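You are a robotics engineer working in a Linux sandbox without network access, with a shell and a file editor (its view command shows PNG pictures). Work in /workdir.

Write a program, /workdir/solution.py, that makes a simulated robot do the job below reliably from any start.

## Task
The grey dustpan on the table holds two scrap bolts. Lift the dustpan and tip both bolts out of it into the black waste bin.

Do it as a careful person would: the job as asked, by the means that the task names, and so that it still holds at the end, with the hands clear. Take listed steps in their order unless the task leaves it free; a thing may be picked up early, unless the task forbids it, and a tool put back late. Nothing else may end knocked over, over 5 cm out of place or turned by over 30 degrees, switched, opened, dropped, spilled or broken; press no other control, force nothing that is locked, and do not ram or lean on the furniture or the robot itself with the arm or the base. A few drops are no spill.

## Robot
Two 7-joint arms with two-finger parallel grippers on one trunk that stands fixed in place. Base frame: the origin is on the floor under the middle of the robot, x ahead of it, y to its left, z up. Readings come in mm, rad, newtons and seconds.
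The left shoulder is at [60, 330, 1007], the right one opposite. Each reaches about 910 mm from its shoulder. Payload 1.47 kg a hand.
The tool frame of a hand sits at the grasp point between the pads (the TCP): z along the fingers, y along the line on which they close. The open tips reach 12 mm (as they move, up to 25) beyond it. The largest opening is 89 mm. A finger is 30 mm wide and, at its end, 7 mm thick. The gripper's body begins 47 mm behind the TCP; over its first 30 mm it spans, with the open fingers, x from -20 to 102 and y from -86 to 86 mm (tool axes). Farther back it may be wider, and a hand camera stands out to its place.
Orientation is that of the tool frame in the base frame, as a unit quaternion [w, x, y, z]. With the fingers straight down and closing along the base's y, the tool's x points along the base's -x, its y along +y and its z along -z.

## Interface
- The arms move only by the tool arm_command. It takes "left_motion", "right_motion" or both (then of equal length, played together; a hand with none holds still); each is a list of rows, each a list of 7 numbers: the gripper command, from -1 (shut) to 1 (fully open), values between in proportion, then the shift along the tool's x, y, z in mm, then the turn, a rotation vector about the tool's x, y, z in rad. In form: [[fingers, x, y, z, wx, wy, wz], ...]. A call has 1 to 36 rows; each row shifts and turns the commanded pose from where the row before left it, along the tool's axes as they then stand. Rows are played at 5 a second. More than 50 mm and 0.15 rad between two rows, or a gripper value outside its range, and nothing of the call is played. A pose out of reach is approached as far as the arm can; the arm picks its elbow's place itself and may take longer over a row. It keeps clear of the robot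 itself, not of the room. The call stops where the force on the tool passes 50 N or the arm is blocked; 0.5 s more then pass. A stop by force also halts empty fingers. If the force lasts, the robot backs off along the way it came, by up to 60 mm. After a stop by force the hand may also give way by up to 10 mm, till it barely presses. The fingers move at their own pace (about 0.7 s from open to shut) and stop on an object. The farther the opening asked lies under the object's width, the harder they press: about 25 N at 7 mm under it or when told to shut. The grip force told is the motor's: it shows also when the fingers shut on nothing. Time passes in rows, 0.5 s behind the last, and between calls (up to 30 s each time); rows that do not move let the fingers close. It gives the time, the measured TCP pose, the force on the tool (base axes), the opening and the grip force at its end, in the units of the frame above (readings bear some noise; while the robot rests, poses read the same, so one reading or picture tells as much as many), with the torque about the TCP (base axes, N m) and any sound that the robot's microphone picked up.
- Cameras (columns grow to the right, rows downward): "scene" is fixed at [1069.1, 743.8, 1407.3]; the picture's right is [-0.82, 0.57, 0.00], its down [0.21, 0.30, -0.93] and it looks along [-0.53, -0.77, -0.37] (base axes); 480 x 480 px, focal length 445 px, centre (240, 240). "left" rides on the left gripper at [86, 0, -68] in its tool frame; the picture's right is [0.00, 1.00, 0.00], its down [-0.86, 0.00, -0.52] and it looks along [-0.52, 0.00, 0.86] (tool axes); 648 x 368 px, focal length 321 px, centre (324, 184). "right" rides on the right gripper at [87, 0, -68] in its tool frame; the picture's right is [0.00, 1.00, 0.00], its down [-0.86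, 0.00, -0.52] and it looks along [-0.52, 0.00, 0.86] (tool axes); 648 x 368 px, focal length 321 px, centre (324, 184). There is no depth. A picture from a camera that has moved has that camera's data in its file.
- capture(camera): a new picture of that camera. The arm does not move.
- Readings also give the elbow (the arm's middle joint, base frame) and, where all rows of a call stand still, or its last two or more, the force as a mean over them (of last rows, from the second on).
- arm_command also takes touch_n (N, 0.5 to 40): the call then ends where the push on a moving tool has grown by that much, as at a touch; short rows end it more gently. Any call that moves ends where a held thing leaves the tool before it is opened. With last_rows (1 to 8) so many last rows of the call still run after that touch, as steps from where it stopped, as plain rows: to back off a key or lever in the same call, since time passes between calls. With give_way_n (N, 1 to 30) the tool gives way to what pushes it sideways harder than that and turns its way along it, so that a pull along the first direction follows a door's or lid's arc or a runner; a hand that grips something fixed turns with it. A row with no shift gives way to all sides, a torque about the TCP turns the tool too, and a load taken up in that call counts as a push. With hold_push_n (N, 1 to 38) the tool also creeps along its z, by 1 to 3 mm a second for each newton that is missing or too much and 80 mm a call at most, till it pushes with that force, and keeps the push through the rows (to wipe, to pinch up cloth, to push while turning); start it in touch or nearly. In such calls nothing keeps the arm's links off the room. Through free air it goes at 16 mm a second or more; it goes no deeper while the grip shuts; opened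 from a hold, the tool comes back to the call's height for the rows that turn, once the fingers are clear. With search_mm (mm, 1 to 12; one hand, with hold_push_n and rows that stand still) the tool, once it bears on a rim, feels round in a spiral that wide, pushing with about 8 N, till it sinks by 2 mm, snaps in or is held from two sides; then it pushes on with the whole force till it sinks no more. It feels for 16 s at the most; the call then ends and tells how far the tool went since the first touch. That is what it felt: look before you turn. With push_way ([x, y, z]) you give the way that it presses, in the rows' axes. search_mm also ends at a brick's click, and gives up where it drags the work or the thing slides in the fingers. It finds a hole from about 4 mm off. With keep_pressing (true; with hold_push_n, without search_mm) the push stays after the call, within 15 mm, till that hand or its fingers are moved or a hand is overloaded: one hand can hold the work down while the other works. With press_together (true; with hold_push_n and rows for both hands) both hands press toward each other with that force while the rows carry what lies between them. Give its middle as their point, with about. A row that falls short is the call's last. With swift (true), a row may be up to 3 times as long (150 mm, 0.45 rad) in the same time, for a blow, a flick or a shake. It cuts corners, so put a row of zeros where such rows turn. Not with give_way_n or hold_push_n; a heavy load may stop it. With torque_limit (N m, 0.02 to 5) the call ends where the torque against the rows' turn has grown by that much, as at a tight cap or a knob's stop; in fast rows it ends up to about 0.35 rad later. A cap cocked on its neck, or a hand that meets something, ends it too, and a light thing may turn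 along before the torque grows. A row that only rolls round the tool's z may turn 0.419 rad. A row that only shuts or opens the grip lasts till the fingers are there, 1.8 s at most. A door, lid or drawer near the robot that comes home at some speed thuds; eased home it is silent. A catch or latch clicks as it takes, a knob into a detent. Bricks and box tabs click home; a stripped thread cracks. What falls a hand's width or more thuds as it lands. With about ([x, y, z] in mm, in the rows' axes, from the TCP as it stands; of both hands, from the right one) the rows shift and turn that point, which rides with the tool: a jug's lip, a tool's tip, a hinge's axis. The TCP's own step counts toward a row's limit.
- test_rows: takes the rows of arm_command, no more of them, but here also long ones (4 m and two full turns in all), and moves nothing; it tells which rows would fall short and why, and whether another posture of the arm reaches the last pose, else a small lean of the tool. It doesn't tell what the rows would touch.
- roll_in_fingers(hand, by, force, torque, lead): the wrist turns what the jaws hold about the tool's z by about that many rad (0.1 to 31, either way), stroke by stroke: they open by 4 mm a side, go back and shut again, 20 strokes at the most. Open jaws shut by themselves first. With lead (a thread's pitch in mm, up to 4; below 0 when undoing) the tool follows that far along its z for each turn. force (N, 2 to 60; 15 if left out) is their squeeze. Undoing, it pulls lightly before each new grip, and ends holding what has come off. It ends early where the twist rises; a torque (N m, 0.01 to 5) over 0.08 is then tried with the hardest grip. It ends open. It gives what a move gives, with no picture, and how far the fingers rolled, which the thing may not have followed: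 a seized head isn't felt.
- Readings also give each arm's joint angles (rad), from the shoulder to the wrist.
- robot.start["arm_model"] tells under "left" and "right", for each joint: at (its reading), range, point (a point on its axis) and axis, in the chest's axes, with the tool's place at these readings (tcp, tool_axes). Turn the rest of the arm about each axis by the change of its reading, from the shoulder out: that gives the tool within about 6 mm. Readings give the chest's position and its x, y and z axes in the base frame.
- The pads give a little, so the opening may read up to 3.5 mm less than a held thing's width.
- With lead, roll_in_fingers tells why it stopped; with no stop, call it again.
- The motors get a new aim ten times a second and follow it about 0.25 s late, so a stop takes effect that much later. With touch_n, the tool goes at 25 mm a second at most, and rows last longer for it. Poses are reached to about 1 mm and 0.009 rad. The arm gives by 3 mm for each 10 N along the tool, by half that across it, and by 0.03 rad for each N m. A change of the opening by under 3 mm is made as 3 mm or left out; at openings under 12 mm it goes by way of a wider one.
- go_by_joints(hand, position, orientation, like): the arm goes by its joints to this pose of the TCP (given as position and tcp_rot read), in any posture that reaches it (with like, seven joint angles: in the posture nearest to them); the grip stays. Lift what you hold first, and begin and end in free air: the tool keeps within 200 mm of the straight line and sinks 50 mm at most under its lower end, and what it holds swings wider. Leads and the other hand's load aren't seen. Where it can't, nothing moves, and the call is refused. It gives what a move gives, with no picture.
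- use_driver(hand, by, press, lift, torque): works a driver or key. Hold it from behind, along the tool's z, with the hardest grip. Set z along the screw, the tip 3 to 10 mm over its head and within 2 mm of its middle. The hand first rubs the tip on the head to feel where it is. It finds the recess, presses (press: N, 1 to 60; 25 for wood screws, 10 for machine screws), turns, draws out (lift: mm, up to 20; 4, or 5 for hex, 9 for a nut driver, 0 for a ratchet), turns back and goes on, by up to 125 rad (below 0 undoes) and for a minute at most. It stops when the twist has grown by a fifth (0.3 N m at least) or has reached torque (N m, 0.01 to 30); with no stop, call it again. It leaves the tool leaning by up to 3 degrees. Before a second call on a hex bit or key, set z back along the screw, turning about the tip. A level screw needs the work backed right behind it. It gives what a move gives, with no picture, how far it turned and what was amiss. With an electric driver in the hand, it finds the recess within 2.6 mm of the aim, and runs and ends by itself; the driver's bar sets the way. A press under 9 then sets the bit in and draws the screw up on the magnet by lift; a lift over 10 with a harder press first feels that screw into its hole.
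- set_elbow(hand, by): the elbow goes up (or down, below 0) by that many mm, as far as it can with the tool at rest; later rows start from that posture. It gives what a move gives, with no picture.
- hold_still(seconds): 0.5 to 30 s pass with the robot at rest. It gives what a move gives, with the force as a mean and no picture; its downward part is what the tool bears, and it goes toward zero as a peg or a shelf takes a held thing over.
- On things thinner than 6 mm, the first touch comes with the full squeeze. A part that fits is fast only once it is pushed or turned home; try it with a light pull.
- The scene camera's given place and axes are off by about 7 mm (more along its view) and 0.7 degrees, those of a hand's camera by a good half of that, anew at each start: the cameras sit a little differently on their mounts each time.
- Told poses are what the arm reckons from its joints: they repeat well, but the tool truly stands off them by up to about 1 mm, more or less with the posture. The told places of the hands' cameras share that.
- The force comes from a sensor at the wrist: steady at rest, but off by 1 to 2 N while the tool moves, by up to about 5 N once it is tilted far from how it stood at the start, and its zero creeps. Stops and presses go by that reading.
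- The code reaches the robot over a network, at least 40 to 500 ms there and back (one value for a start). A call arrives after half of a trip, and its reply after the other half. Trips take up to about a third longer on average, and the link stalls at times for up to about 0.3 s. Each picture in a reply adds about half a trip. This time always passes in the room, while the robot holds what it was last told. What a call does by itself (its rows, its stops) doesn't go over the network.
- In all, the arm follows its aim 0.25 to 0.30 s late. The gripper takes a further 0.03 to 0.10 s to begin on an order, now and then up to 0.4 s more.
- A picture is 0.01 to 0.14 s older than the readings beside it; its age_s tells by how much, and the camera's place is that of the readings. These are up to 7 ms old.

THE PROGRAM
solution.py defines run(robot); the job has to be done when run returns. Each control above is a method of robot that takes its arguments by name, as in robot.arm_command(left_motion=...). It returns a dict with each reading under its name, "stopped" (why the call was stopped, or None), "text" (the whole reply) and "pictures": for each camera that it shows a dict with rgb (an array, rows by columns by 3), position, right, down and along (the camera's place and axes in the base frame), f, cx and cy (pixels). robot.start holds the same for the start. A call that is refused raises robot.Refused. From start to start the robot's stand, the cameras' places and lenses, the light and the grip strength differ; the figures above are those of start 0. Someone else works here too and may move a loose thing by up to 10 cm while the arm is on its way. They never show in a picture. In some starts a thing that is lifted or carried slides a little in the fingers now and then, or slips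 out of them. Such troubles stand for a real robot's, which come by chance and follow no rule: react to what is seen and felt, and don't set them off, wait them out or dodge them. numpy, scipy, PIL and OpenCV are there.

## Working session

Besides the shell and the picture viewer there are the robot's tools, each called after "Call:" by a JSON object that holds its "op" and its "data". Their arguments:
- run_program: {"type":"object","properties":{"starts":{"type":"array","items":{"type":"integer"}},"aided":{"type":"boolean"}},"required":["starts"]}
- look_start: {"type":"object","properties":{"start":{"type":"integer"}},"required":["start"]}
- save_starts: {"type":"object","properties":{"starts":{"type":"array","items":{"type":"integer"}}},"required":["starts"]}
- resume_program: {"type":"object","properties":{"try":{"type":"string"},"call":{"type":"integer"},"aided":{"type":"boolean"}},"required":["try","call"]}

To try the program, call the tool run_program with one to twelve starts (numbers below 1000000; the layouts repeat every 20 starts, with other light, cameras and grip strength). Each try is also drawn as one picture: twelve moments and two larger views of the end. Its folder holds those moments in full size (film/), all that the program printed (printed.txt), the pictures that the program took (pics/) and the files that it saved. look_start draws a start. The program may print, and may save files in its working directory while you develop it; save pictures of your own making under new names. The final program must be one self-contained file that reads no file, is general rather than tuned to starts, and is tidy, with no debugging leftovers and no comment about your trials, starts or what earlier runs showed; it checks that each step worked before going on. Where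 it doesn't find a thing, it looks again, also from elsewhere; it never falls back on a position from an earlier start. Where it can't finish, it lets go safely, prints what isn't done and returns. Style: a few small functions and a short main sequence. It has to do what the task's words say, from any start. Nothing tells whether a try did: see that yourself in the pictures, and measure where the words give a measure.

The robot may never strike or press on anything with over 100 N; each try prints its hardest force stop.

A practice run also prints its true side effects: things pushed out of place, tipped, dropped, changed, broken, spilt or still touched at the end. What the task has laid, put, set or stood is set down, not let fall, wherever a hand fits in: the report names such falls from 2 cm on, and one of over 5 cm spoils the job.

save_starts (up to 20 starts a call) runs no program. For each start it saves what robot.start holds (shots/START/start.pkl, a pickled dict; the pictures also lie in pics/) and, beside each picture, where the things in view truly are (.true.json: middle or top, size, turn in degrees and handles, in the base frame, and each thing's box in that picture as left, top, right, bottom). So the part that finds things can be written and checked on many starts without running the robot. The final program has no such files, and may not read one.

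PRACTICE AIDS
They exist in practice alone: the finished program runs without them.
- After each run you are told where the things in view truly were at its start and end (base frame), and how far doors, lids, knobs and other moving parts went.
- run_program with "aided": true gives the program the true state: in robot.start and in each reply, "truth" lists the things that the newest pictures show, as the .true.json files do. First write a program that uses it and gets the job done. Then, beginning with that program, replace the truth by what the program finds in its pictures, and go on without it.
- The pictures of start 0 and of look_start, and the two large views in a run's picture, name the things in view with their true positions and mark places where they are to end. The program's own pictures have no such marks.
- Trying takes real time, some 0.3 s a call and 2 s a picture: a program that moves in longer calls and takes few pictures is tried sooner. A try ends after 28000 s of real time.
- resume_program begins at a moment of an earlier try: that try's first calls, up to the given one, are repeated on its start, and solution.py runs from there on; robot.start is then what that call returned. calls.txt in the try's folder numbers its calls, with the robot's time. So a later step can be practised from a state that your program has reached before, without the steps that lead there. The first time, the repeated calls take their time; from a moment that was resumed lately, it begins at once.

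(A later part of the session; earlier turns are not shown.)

View /workdir/view/all_scene.png

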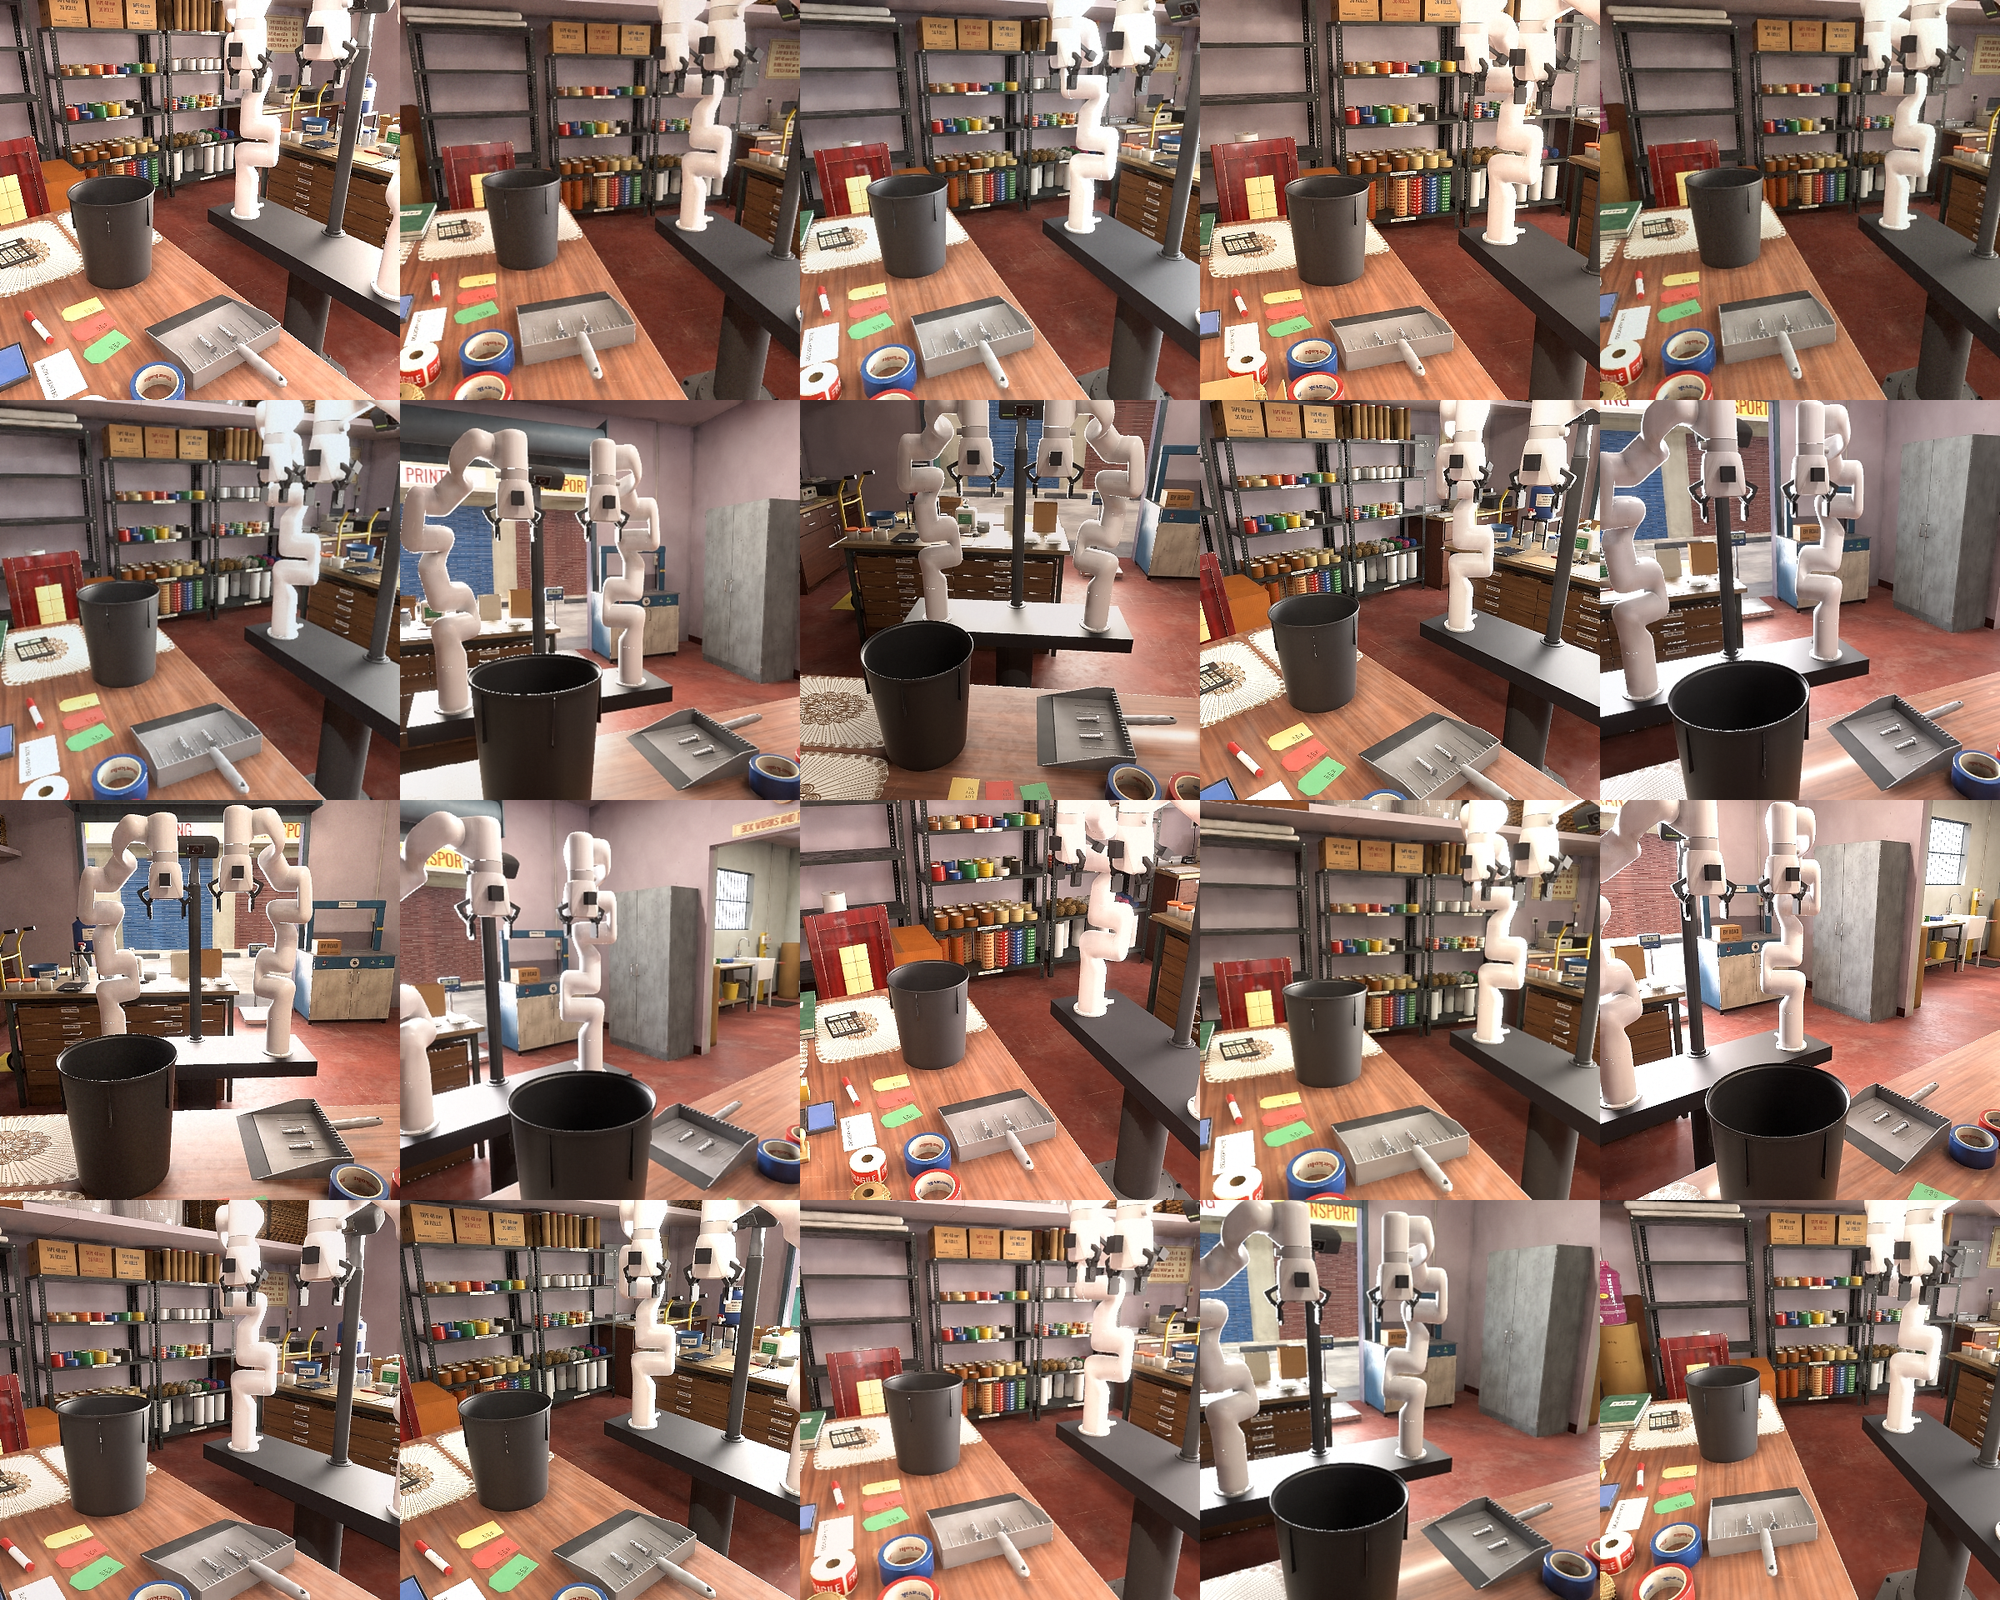

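View /workdir/view/all_left.png

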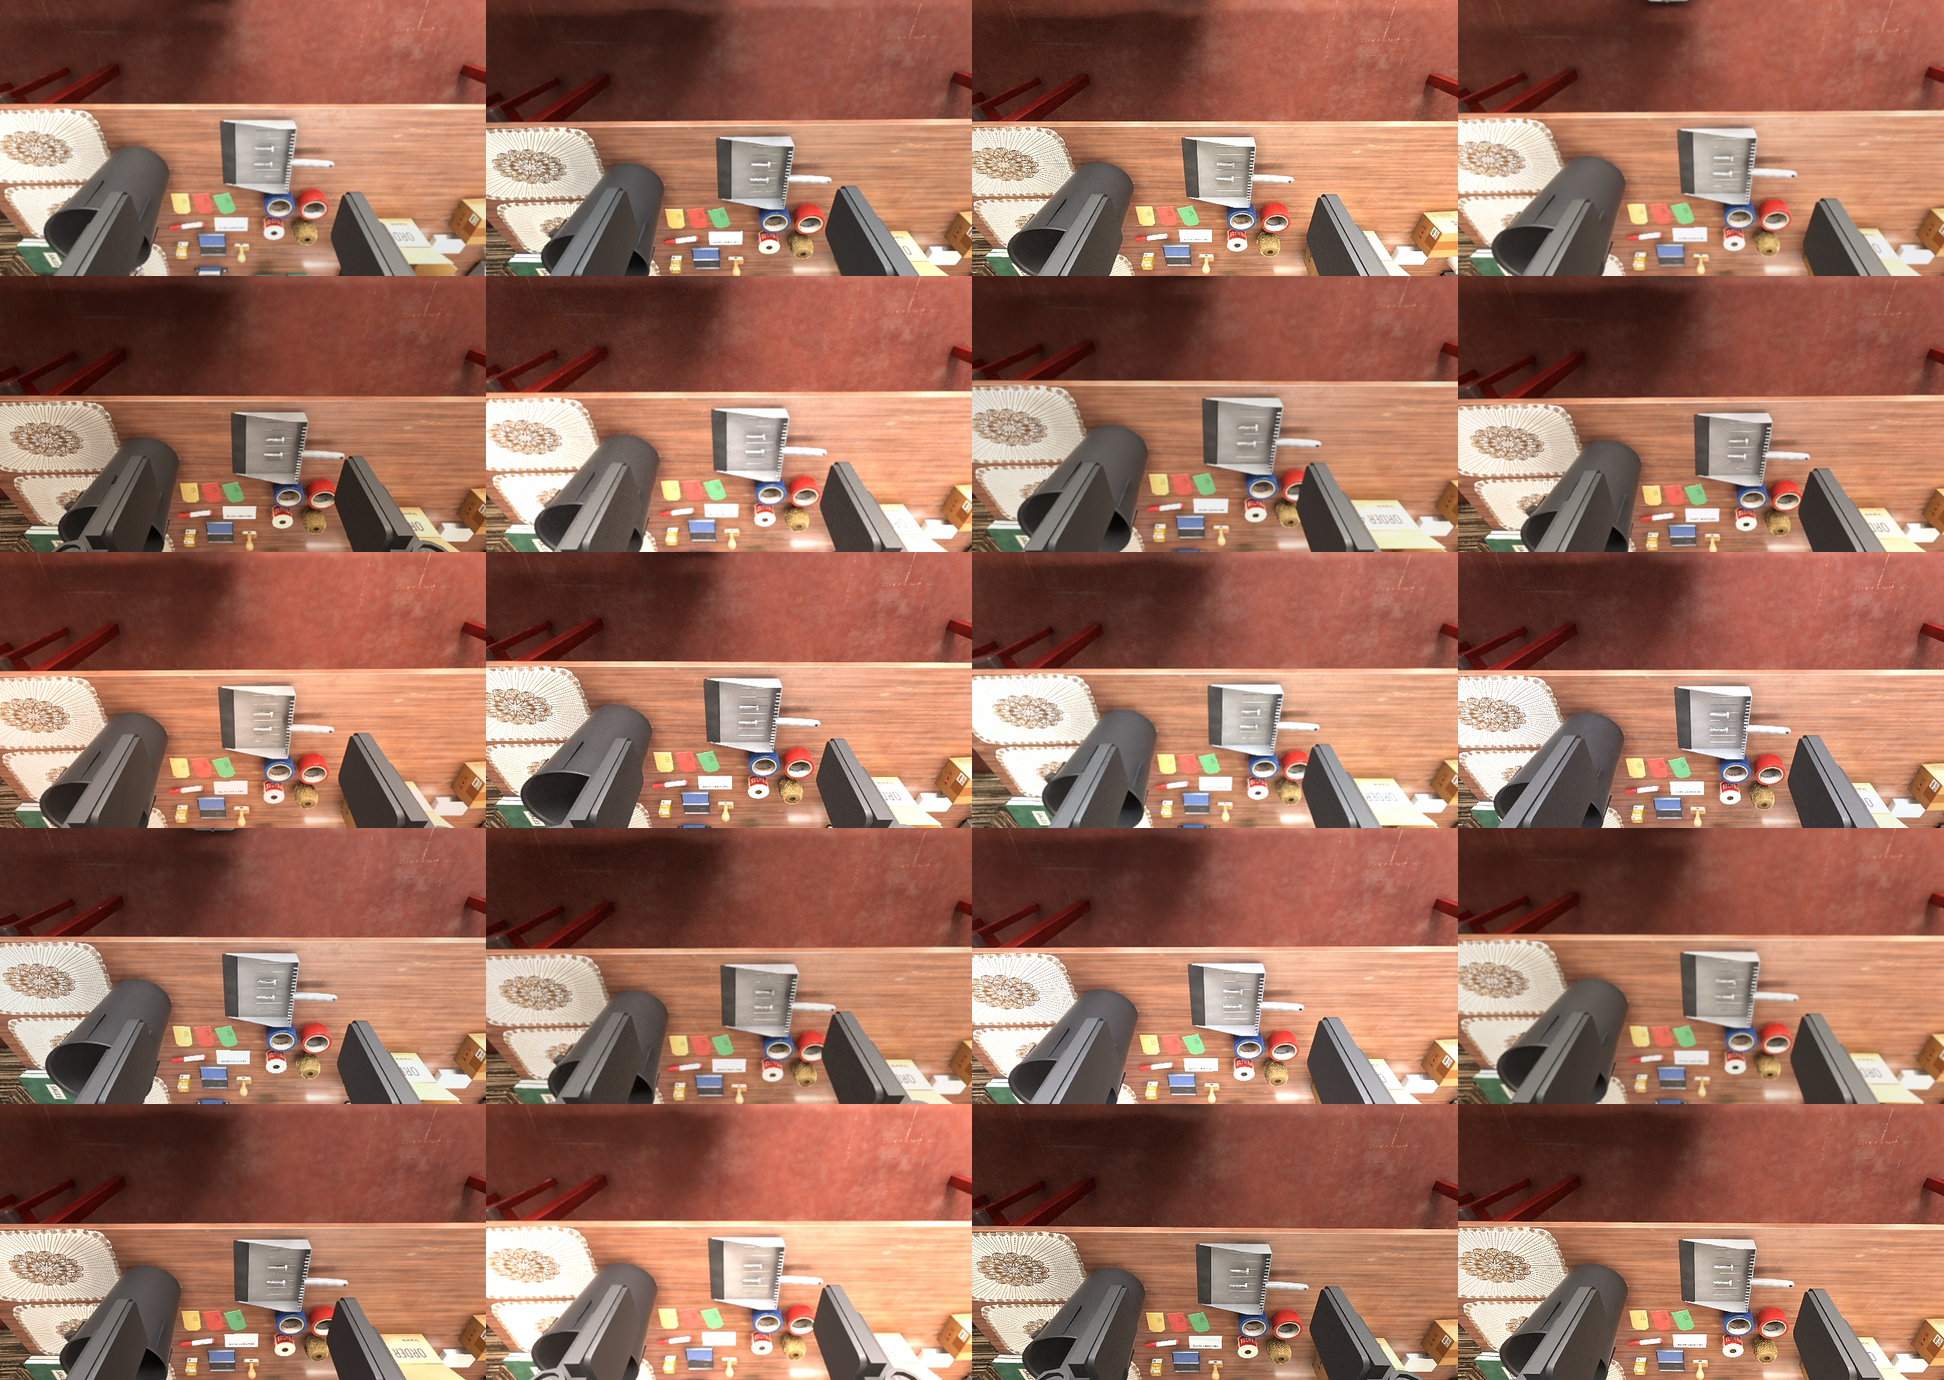

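```bash
cd /workdir; mkdir -p dev; cat > dev/base.py <<'E'
import numpy as np, pickle
from scipy.spatial.transform import Rotation as Rot

def pose(r, hand):
    w,x,y,z = r[hand+'_tcp_rot']
    return np.array(r[hand+'_position'],float), Rot.from_quat([x,y,z,w]).as_matrix()
def quat(R):
    x,y,z,w = Rot.from_matrix(R).as_quat(); return [float(w),float(x),float(y),float(z)]
def rows_to(p,R,targets,grip,step=40,turn=0.12):
    rows=[]
    for q,Q in targets:
        rv=Rot.from_matrix(R.T@Q).as_rotvec()
        n=int(max(1,np.ceil(np.linalg.norm(q-p)/step),np.ceil(np.linalg.norm(rv)/turn)))
        d=(q-p)/n
        for i in range(n):
            rows.append([grip,*map(float,R.T@d),*map(float,rv/n)])
            R=R@Rot.from_rotvec(rv/n).as_matrix()
        p=q
    return rows
class Bot:
    def __init__(s,robot): s.robot=robot; s.r=robot.start; s.grip={'left':1.0,'right':1.0}
    def move(s,hand,targets,grip=None,step=40,turn=0.12,still=0,**kw):
        if grip is not None: s.grip[hand]=grip
        rows=rows_to(*pose(s.r,hand),targets,s.grip[hand],step,turn)+[[s.grip[hand],0,0,0,0,0,0]]*still
        for i in range(0,len(rows),36):
            s.r=s.robot.arm_command(**{hand+'_motion':rows[i:i+36]},**kw)
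            if s.r['stopped']: print('STOP',s.r['stopped']); break
        p,R=pose(s.r,hand)
        print(hand,'t',s.r['t'],'at',p,'err',np.round(p-targets[-1][0],1),round(Rot.from_matrix(R.T@targets[-1][1]).magnitude(),3),'F',s.r[hand+'_force'],'T',s.r[hand+'_wrist_torque'],'w',s.r[hand+'_grip_width'],s.r[hand+'_gripper_force'],'q',s.r[hand+'_joint angles'], list(s.r.get('pictures',{})))
        return s.r
def tool(heading,lean):
    """camera side (tool x) towards heading; fingers leaning from straight down towards heading"""
    h=np.array([np.cos(heading),np.sin(heading),0]); u=np.array([0,0,1.])
    z=h*np.sin(lean)-u*np.cos(lean); x=h*np.cos(lean)+u*np.sin(lean)
    return np.column_stack([x,np.cross(z,x),z])
CAM=np.array([86,0,-68.]); LOOK=np.array([-0.517,0,0.856])
def aim(R,target,dist):
    return np.array(target)-R@LOOK*dist-R@CAM, R
E
cat > dev/e1.py <<'E'
def run(robot):
    b=Bot(robot)
    T={t['name']:t for t in robot.start['truth']}
    print(robot.start['truth'])
    c=np.array(T['dustpan']['centre']); h=np.array(T['dustpan']['handles'][0]); bn=np.array(T['waste bin']['centre'])
    D=np.radians
    def shot(hand,p):
        r=b.move(hand,[p]); 
        r=robot.capture(camera=hand); print(r['text']); print([ (t['name'],t['centre'],t['yaw']) for t in r['truth']])
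    r=b.move('right',[aim(tool(D(180),D(-5)),[bn[0]-60,bn[1],1042],330)]); print(r['text']); robot.capture(camera='right')
    shot('left',aim(tool(D(180),D(15)),c,400))
    shot('left',aim(tool(D(-90),D(31)),c+[0,20,0],380))
    shot('left',aim(tool(D(-90),D(31)),c+[0,0,0],260))
    shot('left',aim(tool(D(-90),D(31)),h+[0,15,0],180))
    shot('left',aim(tool(D(-90),D(70)),h+[0,15,0],220))
    shot('left',aim(tool(D(-140),D(10)),h+[0,0,0],260))
    shot('left',aim(tool(D(-180),D(-25)),h+[0,-40,0],260))
    shot('left',aim(tool(D(-180),D(-40)),c+[0,20,0],330))
E
cat dev/base.py dev/e1.py > solution.py
```

```text
(no output)
```

Call:
{"op": "run_program", "data": {"starts": [0], "aided": true}}

```text
start 0: the program ran to its end; ended at 27 s after 18 calls; force stops 0; side effects: none; picture: runs/002_start0/film.png
truly, at the start (base frame, mm): dustpan middle [640.0, 258.0, 802.0], turned -90.0 degrees; waste bin middle [705.0, -186.0, 906.0], turned -90.0 degrees; bolt middle [670.0, 220.0, 782.0], turned -90.0 degrees; bolt middle [610.0, 220.0, 782.0], turned -90.0 degrees
truly, at the end (base frame, mm): dustpan middle [640.0, 258.0, 802.0], turned -90.0 degrees; waste bin middle [705.0, -186.0, 906.0], turned -90.0 degrees; bolt middle [670.0, 220.0, 782.0], turned -90.0 degrees; bolt middle [610.0, 220.0, 782.0], turned -90.0 degrees; tape roll middle [830.0, 280.0, 794.0], turned -90.0 degrees; tape roll middle [840.0, 400.0, 794.0], turned -90.0 degrees
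 -2.208] []
taken
[('dustpan', [640.0, 258.0, 802.0], -90.0), ('waste bin', [705.0, -186.0, 906.0], -90.0), ('bolt', [670.0, 220.0, 782.0], -90.0), ('bolt', [610.0, 220.0, 782.0], -90.0), ('tape roll', [840.0, 400.0, 794.0], -90.0), ('tape roll', [830.0, 280.0, 794.0], -90.0), ('twine ball', [970.0, 390.0, 806.0], -90.0), ('sticker roll', [960.0, 270.0, 795.0], -90.0), ('fibre tag', [860.0, 90.0, 771.0], -74.0)]
left t 17.2 at [639.7 494.2 886. ] err [-0.3 -0.4 -0.2] 0.004 F [-2.0, 1.6, -1.0] T [-0.2, -0.11, 0.28] w 88.9 0.1 q [-0.604, 1.237, -0.091, 0.675, 1.049, 2.018, -2.176] []
taken
[('dustpan', [640.0, 258.0, 802.0], -90.0), ('waste bin', [705.0, -186.0, 906.0], -90.0), ('bolt', [670.0, 220.0, 782.0], -90.0), ('bolt', [610.0, 220.0, 782.0], -90.0), ('tape roll', [840.0, 400.0, 794.0], -90.0), ('tape roll', [830.0, 280.0, 794.0], -90.0), ('twine ball', [970.0, 390.0, 806.0], -90.0), ('sticker roll', [960.0, 270.0, 795.0], -90.0), ('order carton', [1030.0, 680.0, 830.0], -90.0)]
left t 20.9 at [624.7 363.3 979.6] err [ 0.7  0.7 -0. ] 0.009 F [0.4, 0.0, -0.5] T [0.01, 0.06, -0.01] w 88.9 0.1 q [0.159, 0.478, -0.354, 1.368, 0.253, 1.485, -2.658] []
taken
[('dustpan', [640.0, 258.0, 802.0], -90.0), ('waste bin', [705.0, -186.0, 906.0], -90.0), ('bolt', [670.0, 220.0, 782.0], -90.0), ('bolt', [610.0, 220.0, 782.0], -90.0), ('tape roll', [840.0, 400.0, 794.0], -90.0), ('tape roll', [830.0, 280.0, 794.0], -90.0), ('twine ball', [970.0, 390.0, 806.0], -90.0), ('sticker roll', [960.0, 270.0, 795.0], -90.0), ('fibre tag', [860.0, 90.0, 771.0], -74.0)]
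left t 23.9 at [530.9 335.9 939.6] err [ 0.1 -0.1  1. ] 0.01 F [-1.2, 0.5, -0.6] T [-0.06, -0.2, -0.03] w 88.9 0.0 q [0.286, -0.215, -0.309, 2.519, -0.145, 0.386, -3.046] []
taken
[('dustpan', [640.0, 258.0, 802.0], -90.0), ('waste bin', [705.0, -186.0, 906.0], -90.0), ('bolt', [670.0, 220.0, 782.0], -90.0), ('bolt', [610.0, 220.0, 782.0], -90.0), ('tape roll', [830.0, 280.0, 794.0], -90.0), ('tape roll', [840.0, 400.0, 794.0], -90.0), ('fibre tag', [860.0, 90.0, 771.0], -74.0)]
left t 25.9 at [437.  278.1 911.3] err [-0.3  0.1 -0.6] 0.006 F [-1.9, 0.9, -0.6] T [-0.09, -0.29, -0.08] w 88.9 0.1 q [-0.099, -0.511, 0.155, 3.012, -0.503, -0.073, -2.569] []
taken
[('dustpan', [640.0, 258.0, 802.0], -90.0), ('waste bin', [705.0, -186.0, 906.0], -90.0), ('bolt', [670.0, 220.0, 782.0], -90.0), ('bolt', [610.0, 220.0, 782.0], -90.0), ('tape roll', [830.0, 280.0, 794.0], -90.0), ('tape roll', [840.0, 400.0, 794.0], -90.0)]
```

```bash
cd /workdir; ls -R runs/002_start0; cat runs/002_start0/calls.txt | cut -c1-200; head -40 runs/002_start0/printed.txt | cut -c1-400; cat > dev/mont.py <<'E'
import sys
from PIL import Image, ImageDraw
out,cols,scale=sys.argv[1],int(sys.argv[2]),float(sys.argv[3]); fs=sys.argv[4:]
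ims=[Image.open(f).convert('RGB') for f in fs]
ims=[i.resize((int(i.width*scale),int(i.height*scale)),Image.LANCZOS) for i in ims]
w=max(i.width for i in ims);h=max(i.height for i in ims)
M=Image.new('RGB',(w*cols,h*((len(ims)+cols-1)//cols)))
for k,i in enumerate(ims):
    ImageDraw.Draw(i).text((3,3),'/'.join(fs[k].split('/')[-3:]),fill='yellow')
    M.paste(i,(w*(k%cols),h*(k//cols)))
M.save(out)
E
python3 dev/mont.py view/m.png 3 1 $(ls runs/002_start0/pics/*.png | grep -v 000_)
```

```text
runs/002_start0:
calls.txt
film
film.png
pics
printed.txt
solution.py

runs/002_start0/film:
00_0s.png
01_0s.png
02_6s.png
03_6s.png
04_12s.png
05_12s.png
06_17s.png
07_17s.png
08_24s.png
09_24s.png
10_27s.png
11_27s.png

runs/002_start0/pics:
000_left.json
000_left.png
000_right.json
000_right.png
000_scene.json
000_scene.png
002_right.json
002_right.png
005_left.json
005_left.png
007_left.json
007_left.png
010_left.json
010_left.png
012_left.json
012_left.png
015_left.json
015_left.png
017_left.json
017_left.png
020_left.json
020_left.png
022_left.json
022_left.png
1 2.1 s arm_command
2 2.5 s capture
3 5.8 s arm_command
4 6.1 s capture
5 9.9 s arm_command
6 10.2 s capture
7 12.1 s arm_command
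8 12.4 s capture
9 14.5 s arm_command
10 14.8 s capture
11 17.2 s arm_command
12 17.5 s capture
13 20.9 s arm_command
14 21.2 s capture
15 23.9 s arm_command
16 24.2 s capture
17 25.9 s arm_command
18 26.2 s capture
[{'name': 'dustpan', 'centre': [640.0, 258.0, 802.0], 'size': [343.0, 245.0, 64.0], 'yaw': -90.0, 'tilt': 0, 'foot_top_z': [770.0, 834.0], 'handles': [[640.0, 376.0, 819.0]]}, {'name': 'waste bin', 'centre': [705.0, -186.0, 906.0], 'size': [240.0, 240.0, 270.0], 'yaw': -90.0, 'tilt': 0, 'foot_top_z': [770.0, 1042.0]}, {'name': 'bolt', 'centre': [670.0, 220.0, 782.0], 'size': [58.0, 20.0, 17.0], 'y
right t 2.1 at [ 541.6 -186.6 1249.5] err [-0.4 -0.6  1.2] 0.006 F [-0.2, -0.1, -0.2] T [0.01, -0.02, -0.01] w 88.9 0.0 q [0.45, 0.272, -0.213, 0.874, 0.035, 1.92, -2.885] []
t: 2.1
left_position: [283.2, 149.2, 1332.8]
left_tcp_rot: [0.0, 0.0, 1.0, 0.0]
left_force: [0.0, 0.1, -0.2]
left_wrist_torque: [-0.01, 0.0, 0.0]
left_grip_width: 88.9
left_gripper_force: 0.0
left_joint angles: [0.81, -0.204, -0.091, 1.096, -0.024, 2.248, -2.435]
left_elbow: [58.1, 339.1, 1304.9]
right_position: [541.6, -186.6, 1249.5]
right_tcp_rot: [0.043, -0.002, 0.999, -0.002]
right_force: [-0.2, -0.1, -0.2]
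right_wrist_torque: [0.01, -0.02, -0.01]
right_grip_width: 88.9
right_gripper_force: 0.0
right_joint angles: [0.45, 0.272, -0.213, 0.874, 0.035, 1.92, -2.885]
right_elbow: [179.8, -284.0, 1276.0]
right joints allow a turn about the tool's z of: [6.109, -0.175]
chest position: [-0.1, 0.1, 1007.0]
chest axes: [[1.0, 0.0, 0.0002], [0.0, 1.0, 0.0], [-0.0002, 0.0, 1.0]]
left t 5.8 at [ 594.8  258.7 1097.9] err [ 0.5  0.7 -0.4] 0.005 F [0.8, 0.2, -0.3] T [-0.01, 0.11, 0.0] w 88.9 0.1 q [0.206, 0.581, -0.173, 0.831, 0.117, 1.997, -3.063] []
taken
[('dustpan', [640.0, 258.0, 802.0], -90.0), ('waste bin', [705.0, -186.0, 906.0], -90.0), ('bolt', [670.0, 220.0, 782.0], -90.0), ('bolt', [610.0, 220.0, 782.0], -90.0), ('tape roll', [830.0, 280.0, 794.0], -90.0), ('tape roll', [840.0, 400.0, 794.0], -90.0)]
left t 9.9 at [ 639.5  315.6 1081.2] err [-0.5 -0.2  1.8] 0.006 F [-0.9, 0.3, -0.5] T [-0.07, -0.11, 0.07] w 88.9 0.0 q [0.009, 0.429, -0.29, 1.236, 0.644, 1.637, -1.834] []
taken
[('dustpan', [640.0, 258.0, 802.0], -90.0), ('waste bin', [705.0, -186.0, 906.0], -90.0), ('bolt', [670.0, 220.0, 782.0], -90.0), ('bolt', [610.0, 220.0, 782.0], -90.0), ('tape roll', [830.0, 280.0, 794.0], -90.0), ('tape roll', [840.0, 400.0, 794.0], -90.0), ('sticker roll', [960.0, 270.0, 795.0], -90.0), ('twine ball', [970.0, 390.0, 806.0], -90.0), ('fibre tag', [860.0, 90.0, 771.0], -74.0)]
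left t 12.1 at [639.7 297.5 959. ] err [-0.3  1.4 -0.4] 0.005 F [-0.8, 0.1, -0.1] T [-0.02, -0.11, 0.06] w 88.9 0.1 q [0.106, 0.443, -0.314, 1.553, 0.681, 1.34, -1.979] []
taken
[('dustpan', [640.0, 258.0, 802.0], -90.0), ('waste bin', [705.0, -186.0, 906.0], -90.0), ('bolt', [670.0, 220.0, 782.0], -90.0), ('bolt', [610.0, 220.0, 782.0], -90.0), ('tape roll', [830.0, 280.0, 794.0], -90.0), ('tape roll', [840.0, 400.0, 794.0], -90.0), ('fibre tag', [860.0, 90.0, 771.0], -74.0), ('sticker roll', [960.0, 270.0, 795.0], -90.0), ('twine ball', [970.0, 390.0, 806.0], -90.0), ('
left t 14.5 at [640.  429.3 895.8] err [ 0.   0.  -0.6] 0.002 F [-1.0, 0.1, -0.1] T [-0.02, -0.14, 0.09] w 88.9 0.1 q [-0.124, 0.634, -0.326, 1.429, 0.691, 1.407, -2.208] []
taken
[('dustpan', [640.0, 258.0, 802.0], -90.0), ('waste bin', [705.0, -186.0, 906.0], -90.0), ('bolt', [670.0, 220.0, 782.0], -90.0), ('bolt', [610.0, 220.0, 782.0], -90.0), ('tape roll', [840.0, 400.0, 794.0], -90.0), ('tape roll', [830.0, 280.0, 794.0], -90.0), ('twine ball', [970.0, 390.0, 806.0], -90.0), ('sticker roll', [960.0, 270.0, 795.0], -90.0), ('fibre tag', [860.0, 90.0, 771.0], -74.0)]
left t 17.2 at [639.7 494.2 886. ] err [-0.3 -0.4 -0.2] 0.004 F [-2.0, 1.6, -1.0] T [-0.2, -0.11, 0.28] w 88.9 0.1 q [-0.604, 1.237, -0.091, 0.675, 1.049, 2.018, -2.176] []
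taken
[('dustpan', [640.0, 258.0, 802.0], -90.0), ('waste bin', [705.0, -186.0, 906.0], -90.0), ('bolt', [670.0, 220.0, 782.0], -90.0), ('bolt', [610.0, 220.0, 782.0], -90.0), ('tape roll', [840.0, 400.0, 794.0], -90.0), ('tape roll', [830.0, 280.0, 794.0], -90.0), ('twine ball', [970.0, 390.0, 806.0], -90.0), ('sticker roll', [960.0, 270.0, 795.0], -90.0), ('order carton', [1030.0, 680.0, 830.0], -90.0
left t 20.9 at [624.7 363.3 979.6] err [ 0.7  0.7 -0. ] 0.009 F [0.4, 0.0, -0.5] T [0.01, 0.06, -0.01] w 88.9 0.1 q [0.159, 0.478, -0.354, 1.368, 0.253, 1.485, -2.658] []
taken
[('dustpan', [640.0, 258.0, 802.0], -90.0), ('waste bin', [705.0, -186.0, 906.0], -90.0), ('bolt', [670.0, 220.0, 782.0], -90.0), ('bolt', [610.0, 220.0, 782.0], -90.0), ('tape roll', [840.0, 400.0, 794.0], -90.0), ('tape roll', [830.0, 280.0, 794.0], -90.0), ('twine ball', [970.0, 390.0, 806.0], -90.0), ('sticker roll', [960.0, 270.0, 795.0], -90.0), ('fibre tag', [860.0, 90.0, 771.0], -74.0)]
```

View /workdir/view/m.png

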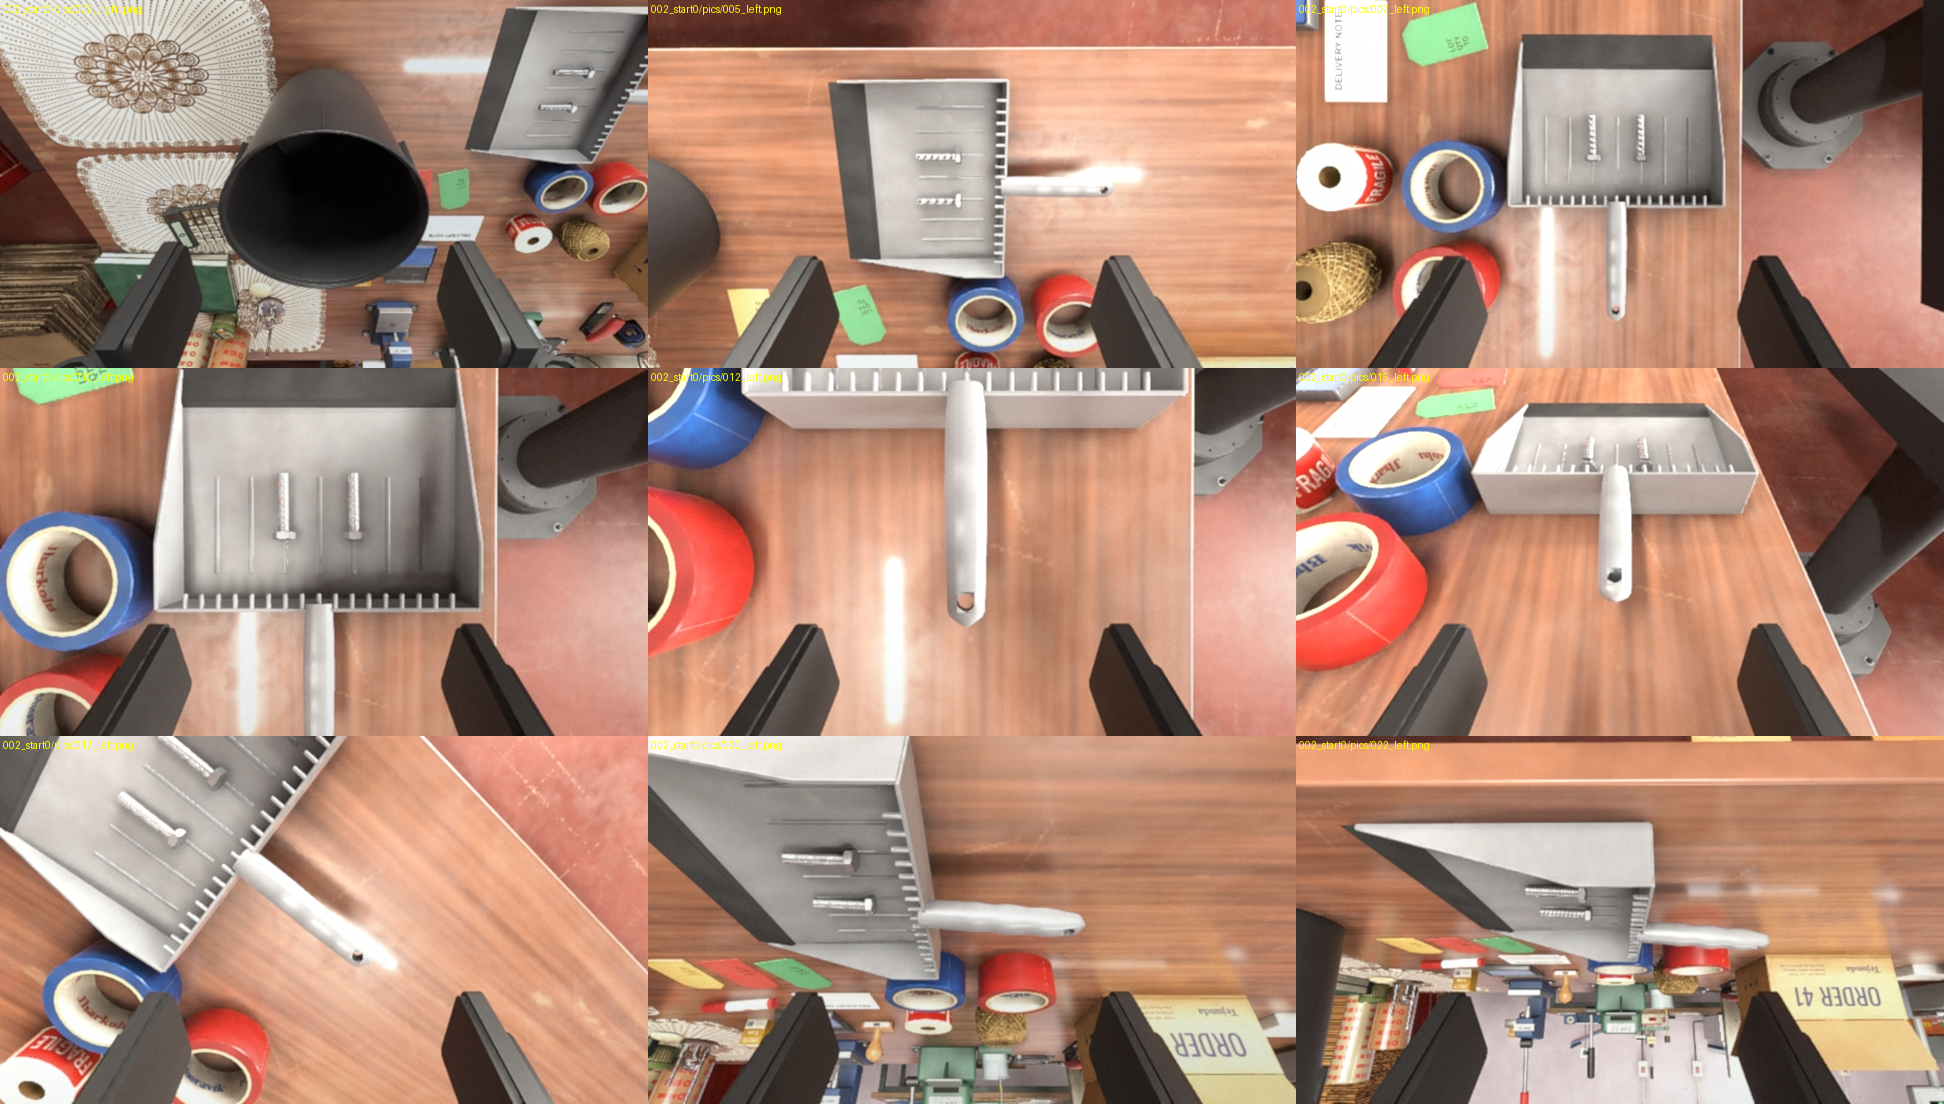

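```bash
cd /workdir; cat > dev/pic.py <<'E'
import json, numpy as np, cv2
def load(path):
    p=json.load(open(path[:-4]+'.json'))
    for k in ('position','right','down','along'): p[k]=np.array(p[k],float)
    p['rgb']=cv2.imread(path)[:,:,::-1].copy(); return p
def proj(p,X):
    d=np.asarray(X,float)-p['position']; z=d@p['along']
    return np.stack([p['cx']+p['f']*(d@p['right'])/z,p['cy']+p['f']*(d@p['down'])/z],-1)
def ray(p,uv):
    d=p['along']+p['right']*(uv[0]-p['cx'])/p['f']+p['down']*(uv[1]-p['cy'])/p['f']; return d/np.linalg.norm(d)
def onz(p,uv,z):
    d=ray(p,uv); return p['position']+d*(z-p['position'][2])/d[2]
def tri(obs):
    A=np.zeros((3,3));b=np.zeros(3)
    for p,uv in obs:
        d=ray(p,uv);M=np.eye(3)-np.outer(d,d);A+=M;b+=M@p['position']
    X=np.linalg.solve(A,b); return X.round(1),[ (proj(p,X)-uv).round(1).tolist() for p,uv in obs]
E
cd dev; python3 - <<'E'
from pic import *
P={k:load(f'../runs/002_start0/pics/{k:03d}_left.png') for k in (5,7,10,12,15,17,20,22)}
O={5:(648,0),7:(1296,0),10:(0,368),12:(648,368),15:(1296,368),17:(0,736),20:(648,736),22:(1296,736)}
def T(name,d): print(name,*tri([(P[k],np.array(v)-O[k]) for k,v in d.items()]))
T('lip near(-x)',{5:(829,83),7:(1712,36),15:(1705,404),22:(1343,826)})
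T('lip far',{5:(849,258),7:(1521,35),15:(1528,404)})
T('back top near',{5:(1009,79),7:(1726,206),10:(482,609),15:(1758,473),20:(909,784),22:(1655,886)})
T('back top far',{5:(1004,277),7:(1509,206),10:(154,610),15:(1473,474),17:(164,971),20:(937,979)})
T('back bottom near',{12:(1138,428),15:(1741,513),22:(1652,822)})
T('hole',{5:(1104,189),7:(1616,310),12:(965,601),15:(1614,575),17:(357,958)})
T('tip',{5:(1114,189),7:(1616,321),12:(964,627),20:(1085,923),22:(1769,941)})
T('root',{5:(1001,185),7:(1617,201),10:(319,604),12:(966,380),15:(1617,466),20:(920,915)})
print(onz(P[7],(1617-1296,69),773), onz(P[7],(1617-1296,36),771))
E
```

```text
lip near(-x) [518.8  83.9 768.4] [[1.4, 0.6], [1.4, -2.4], [-0.2, -0.6], [3.0, -1.5]]
lip far [766.7  81.  764.3] [[2.2, 2.4], [1.1, -2.9], [1.5, 1.3]]
back top near [518.1 302.5 816.8] [[2.3, 2.1], [-0.4, -0.2], [0.6, -1.3], [1.6, -0.3], [-5.2, -1.2], [1.6, -1.2]]
back top far [765.  301.4 815.9] [[0.6, 1.7], [0.1, -2.1], [3.2, -4.0], [0.8, -1.2], [1.3, 1.6], [3.2, -0.3]]
back bottom near [519.5 301.9 767.1] [[0.5, -1.5], [-0.2, 0.5], [0.8, -0.1]]
hole [642.2 416.3 825.9] [[1.9, 2.5], [0.2, -1.8], [0.9, -2.1], [0.2, 1.0], [1.9, -1.3]]
tip [642.5 430.5 820.4] [[2.0, 1.3], [-0.1, -2.1], [1.6, -3.9], [1.4, 1.3], [1.4, -1.2]]
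root [640.5 295.9 816.1] [[1.6, 3.0], [1.2, -1.5], [2.0, -5.2], [2.8, 2.7], [0.7, 2.6], [1.6, 3.2]]
[642.87152673 131.59534255 773.        ] [643.06119194  88.62807969 771.        ]
```

```bash
cd /workdir; cat > dev/e2.py <<'E'
D=np.radians
def run(robot):
    b=Bot(robot)
    T={t['name']:t for t in robot.start['truth']}
    c=np.array(T['dustpan']['centre']); bn=np.array(T['waste bin']['centre'])
    LEAN,DIST,H=D(60),298,50
    yaw=D(T['dustpan']['yaw'])
    Rp=Rot.from_euler('z',yaw).as_matrix(); lip=np.array([c[0],c[1],770])+Rp[:,0]*171.5
    G=tool(0,LEAN); g=np.array([-DIST,0,H])
    def hand(lip,yaw,tilt=0):
        R=Rot.from_euler('ZY',[yaw,tilt]).as_matrix(); return lip+R@g, R@G
    def see(cams=('scene',)):
        for cam in cams: r=robot.capture(camera=cam)
        print('   ',[(t['name'],t['centre'],t['yaw'],t['tilt']) for t in r['truth'] if t['name'] in('bolt','dustpan','waste bin')])
    b.move('right',[aim(tool(D(180),D(-10)),[bn[0]-100,bn[1]-220,1042],330)])
    p,R=hand(lip,yaw)
    b.move('left',[(p+[0,30,200],R),(p-R[:,2]*70,R)],grip=0.4)
    b.move('left',[(p,R)],step=15,still=3); see(('left',))
    b.move('left',[(p,R)],grip=-1,still=4); see(('left',))
    b.move('left',[hand(lip+[0,0,30],yaw)],step=8,still=4); see(('left','scene'))
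    b.move('left',[hand(lip+[0,0,310],yaw)],step=25,still=4); see(('left','scene'))
    psi=np.arctan2(bn[1]-330,bn[0]-60); u=np.array([np.cos(psi),np.sin(psi),0])
    lip2=np.array([bn[0],bn[1],1042+25])-u*60
    b.move('left',[hand(lip2+[0,0,15],psi)],step=25,turn=.08,still=4); see(('left','right','scene'))
    for t in (10,15,20,25,30,35,40,45,50):
        b.move('left',[hand(lip2,psi,D(t))],step=15,turn=.04,still=4); print(t,[l for l in b.r['text'].split('\n') if 'sound' in l or 'short' in l], list(b.r)); see(('left','right','scene') if t in (25,35,50) else ('scene',))
    b.move('left',[hand(lip2+[0,0,15],psi)],step=25,turn=.08)
    b.move('left',[hand(lip+[0,0,310],yaw),hand(lip+[0,0,30],yaw)],step=30,turn=.1,still=3); see(('left','scene'))
    b.move('left',[hand(lip,yaw)],step=5,still=3); see(('left','scene'))
    b.move('left',[hand(lip,yaw)],grip=0.4,still=3)
    b.move('left',[(p-R[:,2]*70,R),(p+[0,30,200],R)])
    b.move('right',[aim(tool(D(180),D(25)),[bn[0],bn[1],800],450)]); see(('right',))
E
cat dev/base.py dev/e2.py > solution.py
```

```text
(no output)
```

Call:
{"op": "run_program", "data": {"starts": [0], "aided": true}}

```text
start 0: the program ran to its end; ended at 79 s after 51 calls; force stops 0; side effects: none; picture: runs/003_start0/film.png
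truly, at the start (base frame, mm): dustpan middle [640.0, 258.0, 802.0], turned -90.0 degrees; waste bin middle [705.0, -186.0, 906.0], turned -90.0 degrees; bolt middle [670.0, 220.0, 782.0], turned -90.0 degrees; bolt middle [610.0, 220.0, 782.0], turned -90.0 degrees
truly, at the end (base frame, mm): dustpan middle [641.0, 256.0, 802.0], turned -90.0 degrees; waste bin middle [705.0, -186.0, 906.0], turned -90.0 degrees; bolt middle [688.0, -12.0, 776.0], turned -86.0 degrees; bolt middle [609.0, 57.0, 779.0], turned -92.0 degrees; tape roll middle [830.0, 280.0, 794.0], turned -90.0 degrees; sticker roll middle [960.0, 270.0, 795.0], turned -90.0 degrees
truly, parts that move: order carton front flap turns from 0 (shut) to 150 (open) degrees: 115 at the start, 115 to 115 on the way, 115 at the end; order carton right flap turns from 0 (shut) to 150 (open) degrees: 115 at the start, 115 to 115 on the way, 115 at the end
, -0.18, 0.01] w 22.1 24.4 q [0.492, 0.572, 0.738, 0.365, -0.548, 1.929, 0.112] []
50 ['left hand out of reach, approached as far as the arm can: row 1 (row 1: the arm is stretched; short by 10.0 mm and 0.035 rad)'] ['stopped', 'text', 't', 'left_position', 'left_tcp_rot', 'left_force', 'left_wrist_torque', 'left_grip_width', 'left_gripper_force', 'left_joint angles', 'left_elbow', 'left hand out of reach, approached as far as the arm can', 'right_position', 'right_tcp_rot', 'right_force', 'right_wrist_torque', 'right_grip_width', 'right_gripper_force', 'right_joint angles', 'right_elbow', "left joints allow a turn about the tool's z of", 'chest position', 'chest axes', 'truth', 'pictures']
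    [('dustpan', [498.0, -22.0, 1175.0], 143.0, 95), ('waste bin', [705.0, -186.0, 906.0], -90.0, 0), ('bolt', [688.0, -12.0, 776.0], -86.0, 119), ('bolt', [611.0, 126.0, 779.0], -92.0, 0)]
left t 60.1 at [ 424.7   38.3 1131.2] err [-0.7  0.7 -0.8] 0.015 F [-2.6, 1.8, -3.3] T [-0.09, -0.16, 0.04] w 22.1 25.2 q [0.11, -0.698, 0.585, 2.541, 1.131, 0.29, -0.841] []
left t 67.1 at [646.  379.9 851. ] err [ 6.  -4.6  1. ] 0.017 F [-1.7, 2.0, -0.8] T [-0.29, 0.15, 0.06] w 22.1 24.8 q [-0.194, 0.915, -0.368, 1.295, 1.141, 1.728, -2.395] []
    [('dustpan', [644.0, 254.0, 822.0], -91.0, 7), ('waste bin', [705.0, -186.0, 906.0], -90.0, 0), ('bolt', [688.0, -12.0, 776.0], -86.0, 119), ('bolt', [609.0, 59.0, 779.0], -92.0, 0)]
left t 71.0 at [640.2 384.7 819.1] err [ 0.2  0.2 -0.9] 0.004 F [-1.9, 1.6, -0.5] T [-0.14, -0.12, 0.2] w 22.1 25.3 q [-0.202, 0.951, -0.36, 1.318, 1.141, 1.689, -2.436] []
    [('dustpan', [640.0, 257.0, 802.0], -90.0, 0), ('waste bin', [705.0, -186.0, 906.0], -90.0, 0), ('bolt', [688.0, -12.0, 776.0], -86.0, 119), ('bolt', [609.0, 57.0, 779.0], -91.0, 0)]
left t 73.7 at [640.  384.9 820.3] err [0.  0.4 0.3] 0.008 F [-1.4, 1.2, 0.1] T [-0.08, -0.11, 0.19] w 61.6 0.1 q [-0.201, 0.949, -0.361, 1.319, 1.14, 1.689, -2.424] []
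left t 76.0 at [ 639.4  416.  1019.2] err [-0.6  1.5 -0.8] 0.004 F [-1.3, 1.4, -1.0] T [-0.2, -0.11, 0.18] w 61.6 0.1 q [-0.298, 0.756, -0.367, 1.101, 1.114, 1.958, -2.131] []
right t 78.3 at [ 582.9 -308.7 1199.2] err [-123.2 -122.7   49.7] 0.342 F [0.1, 0.0, 0.1] T [-0.01, 0.01, -0.01] w 88.9 0.0 q [2.964, -0.681, -2.307, 0.415, -0.56, 2.234, -2.939] []
    [('dustpan', [641.0, 256.0, 802.0], -90.0, 0), ('waste bin', [705.0, -186.0, 906.0], -90.0, 0), ('bolt', [688.0, -12.0, 776.0], -86.0, 119), ('bolt', [609.0, 57.0, 779.0], -92.0, 0)]
```

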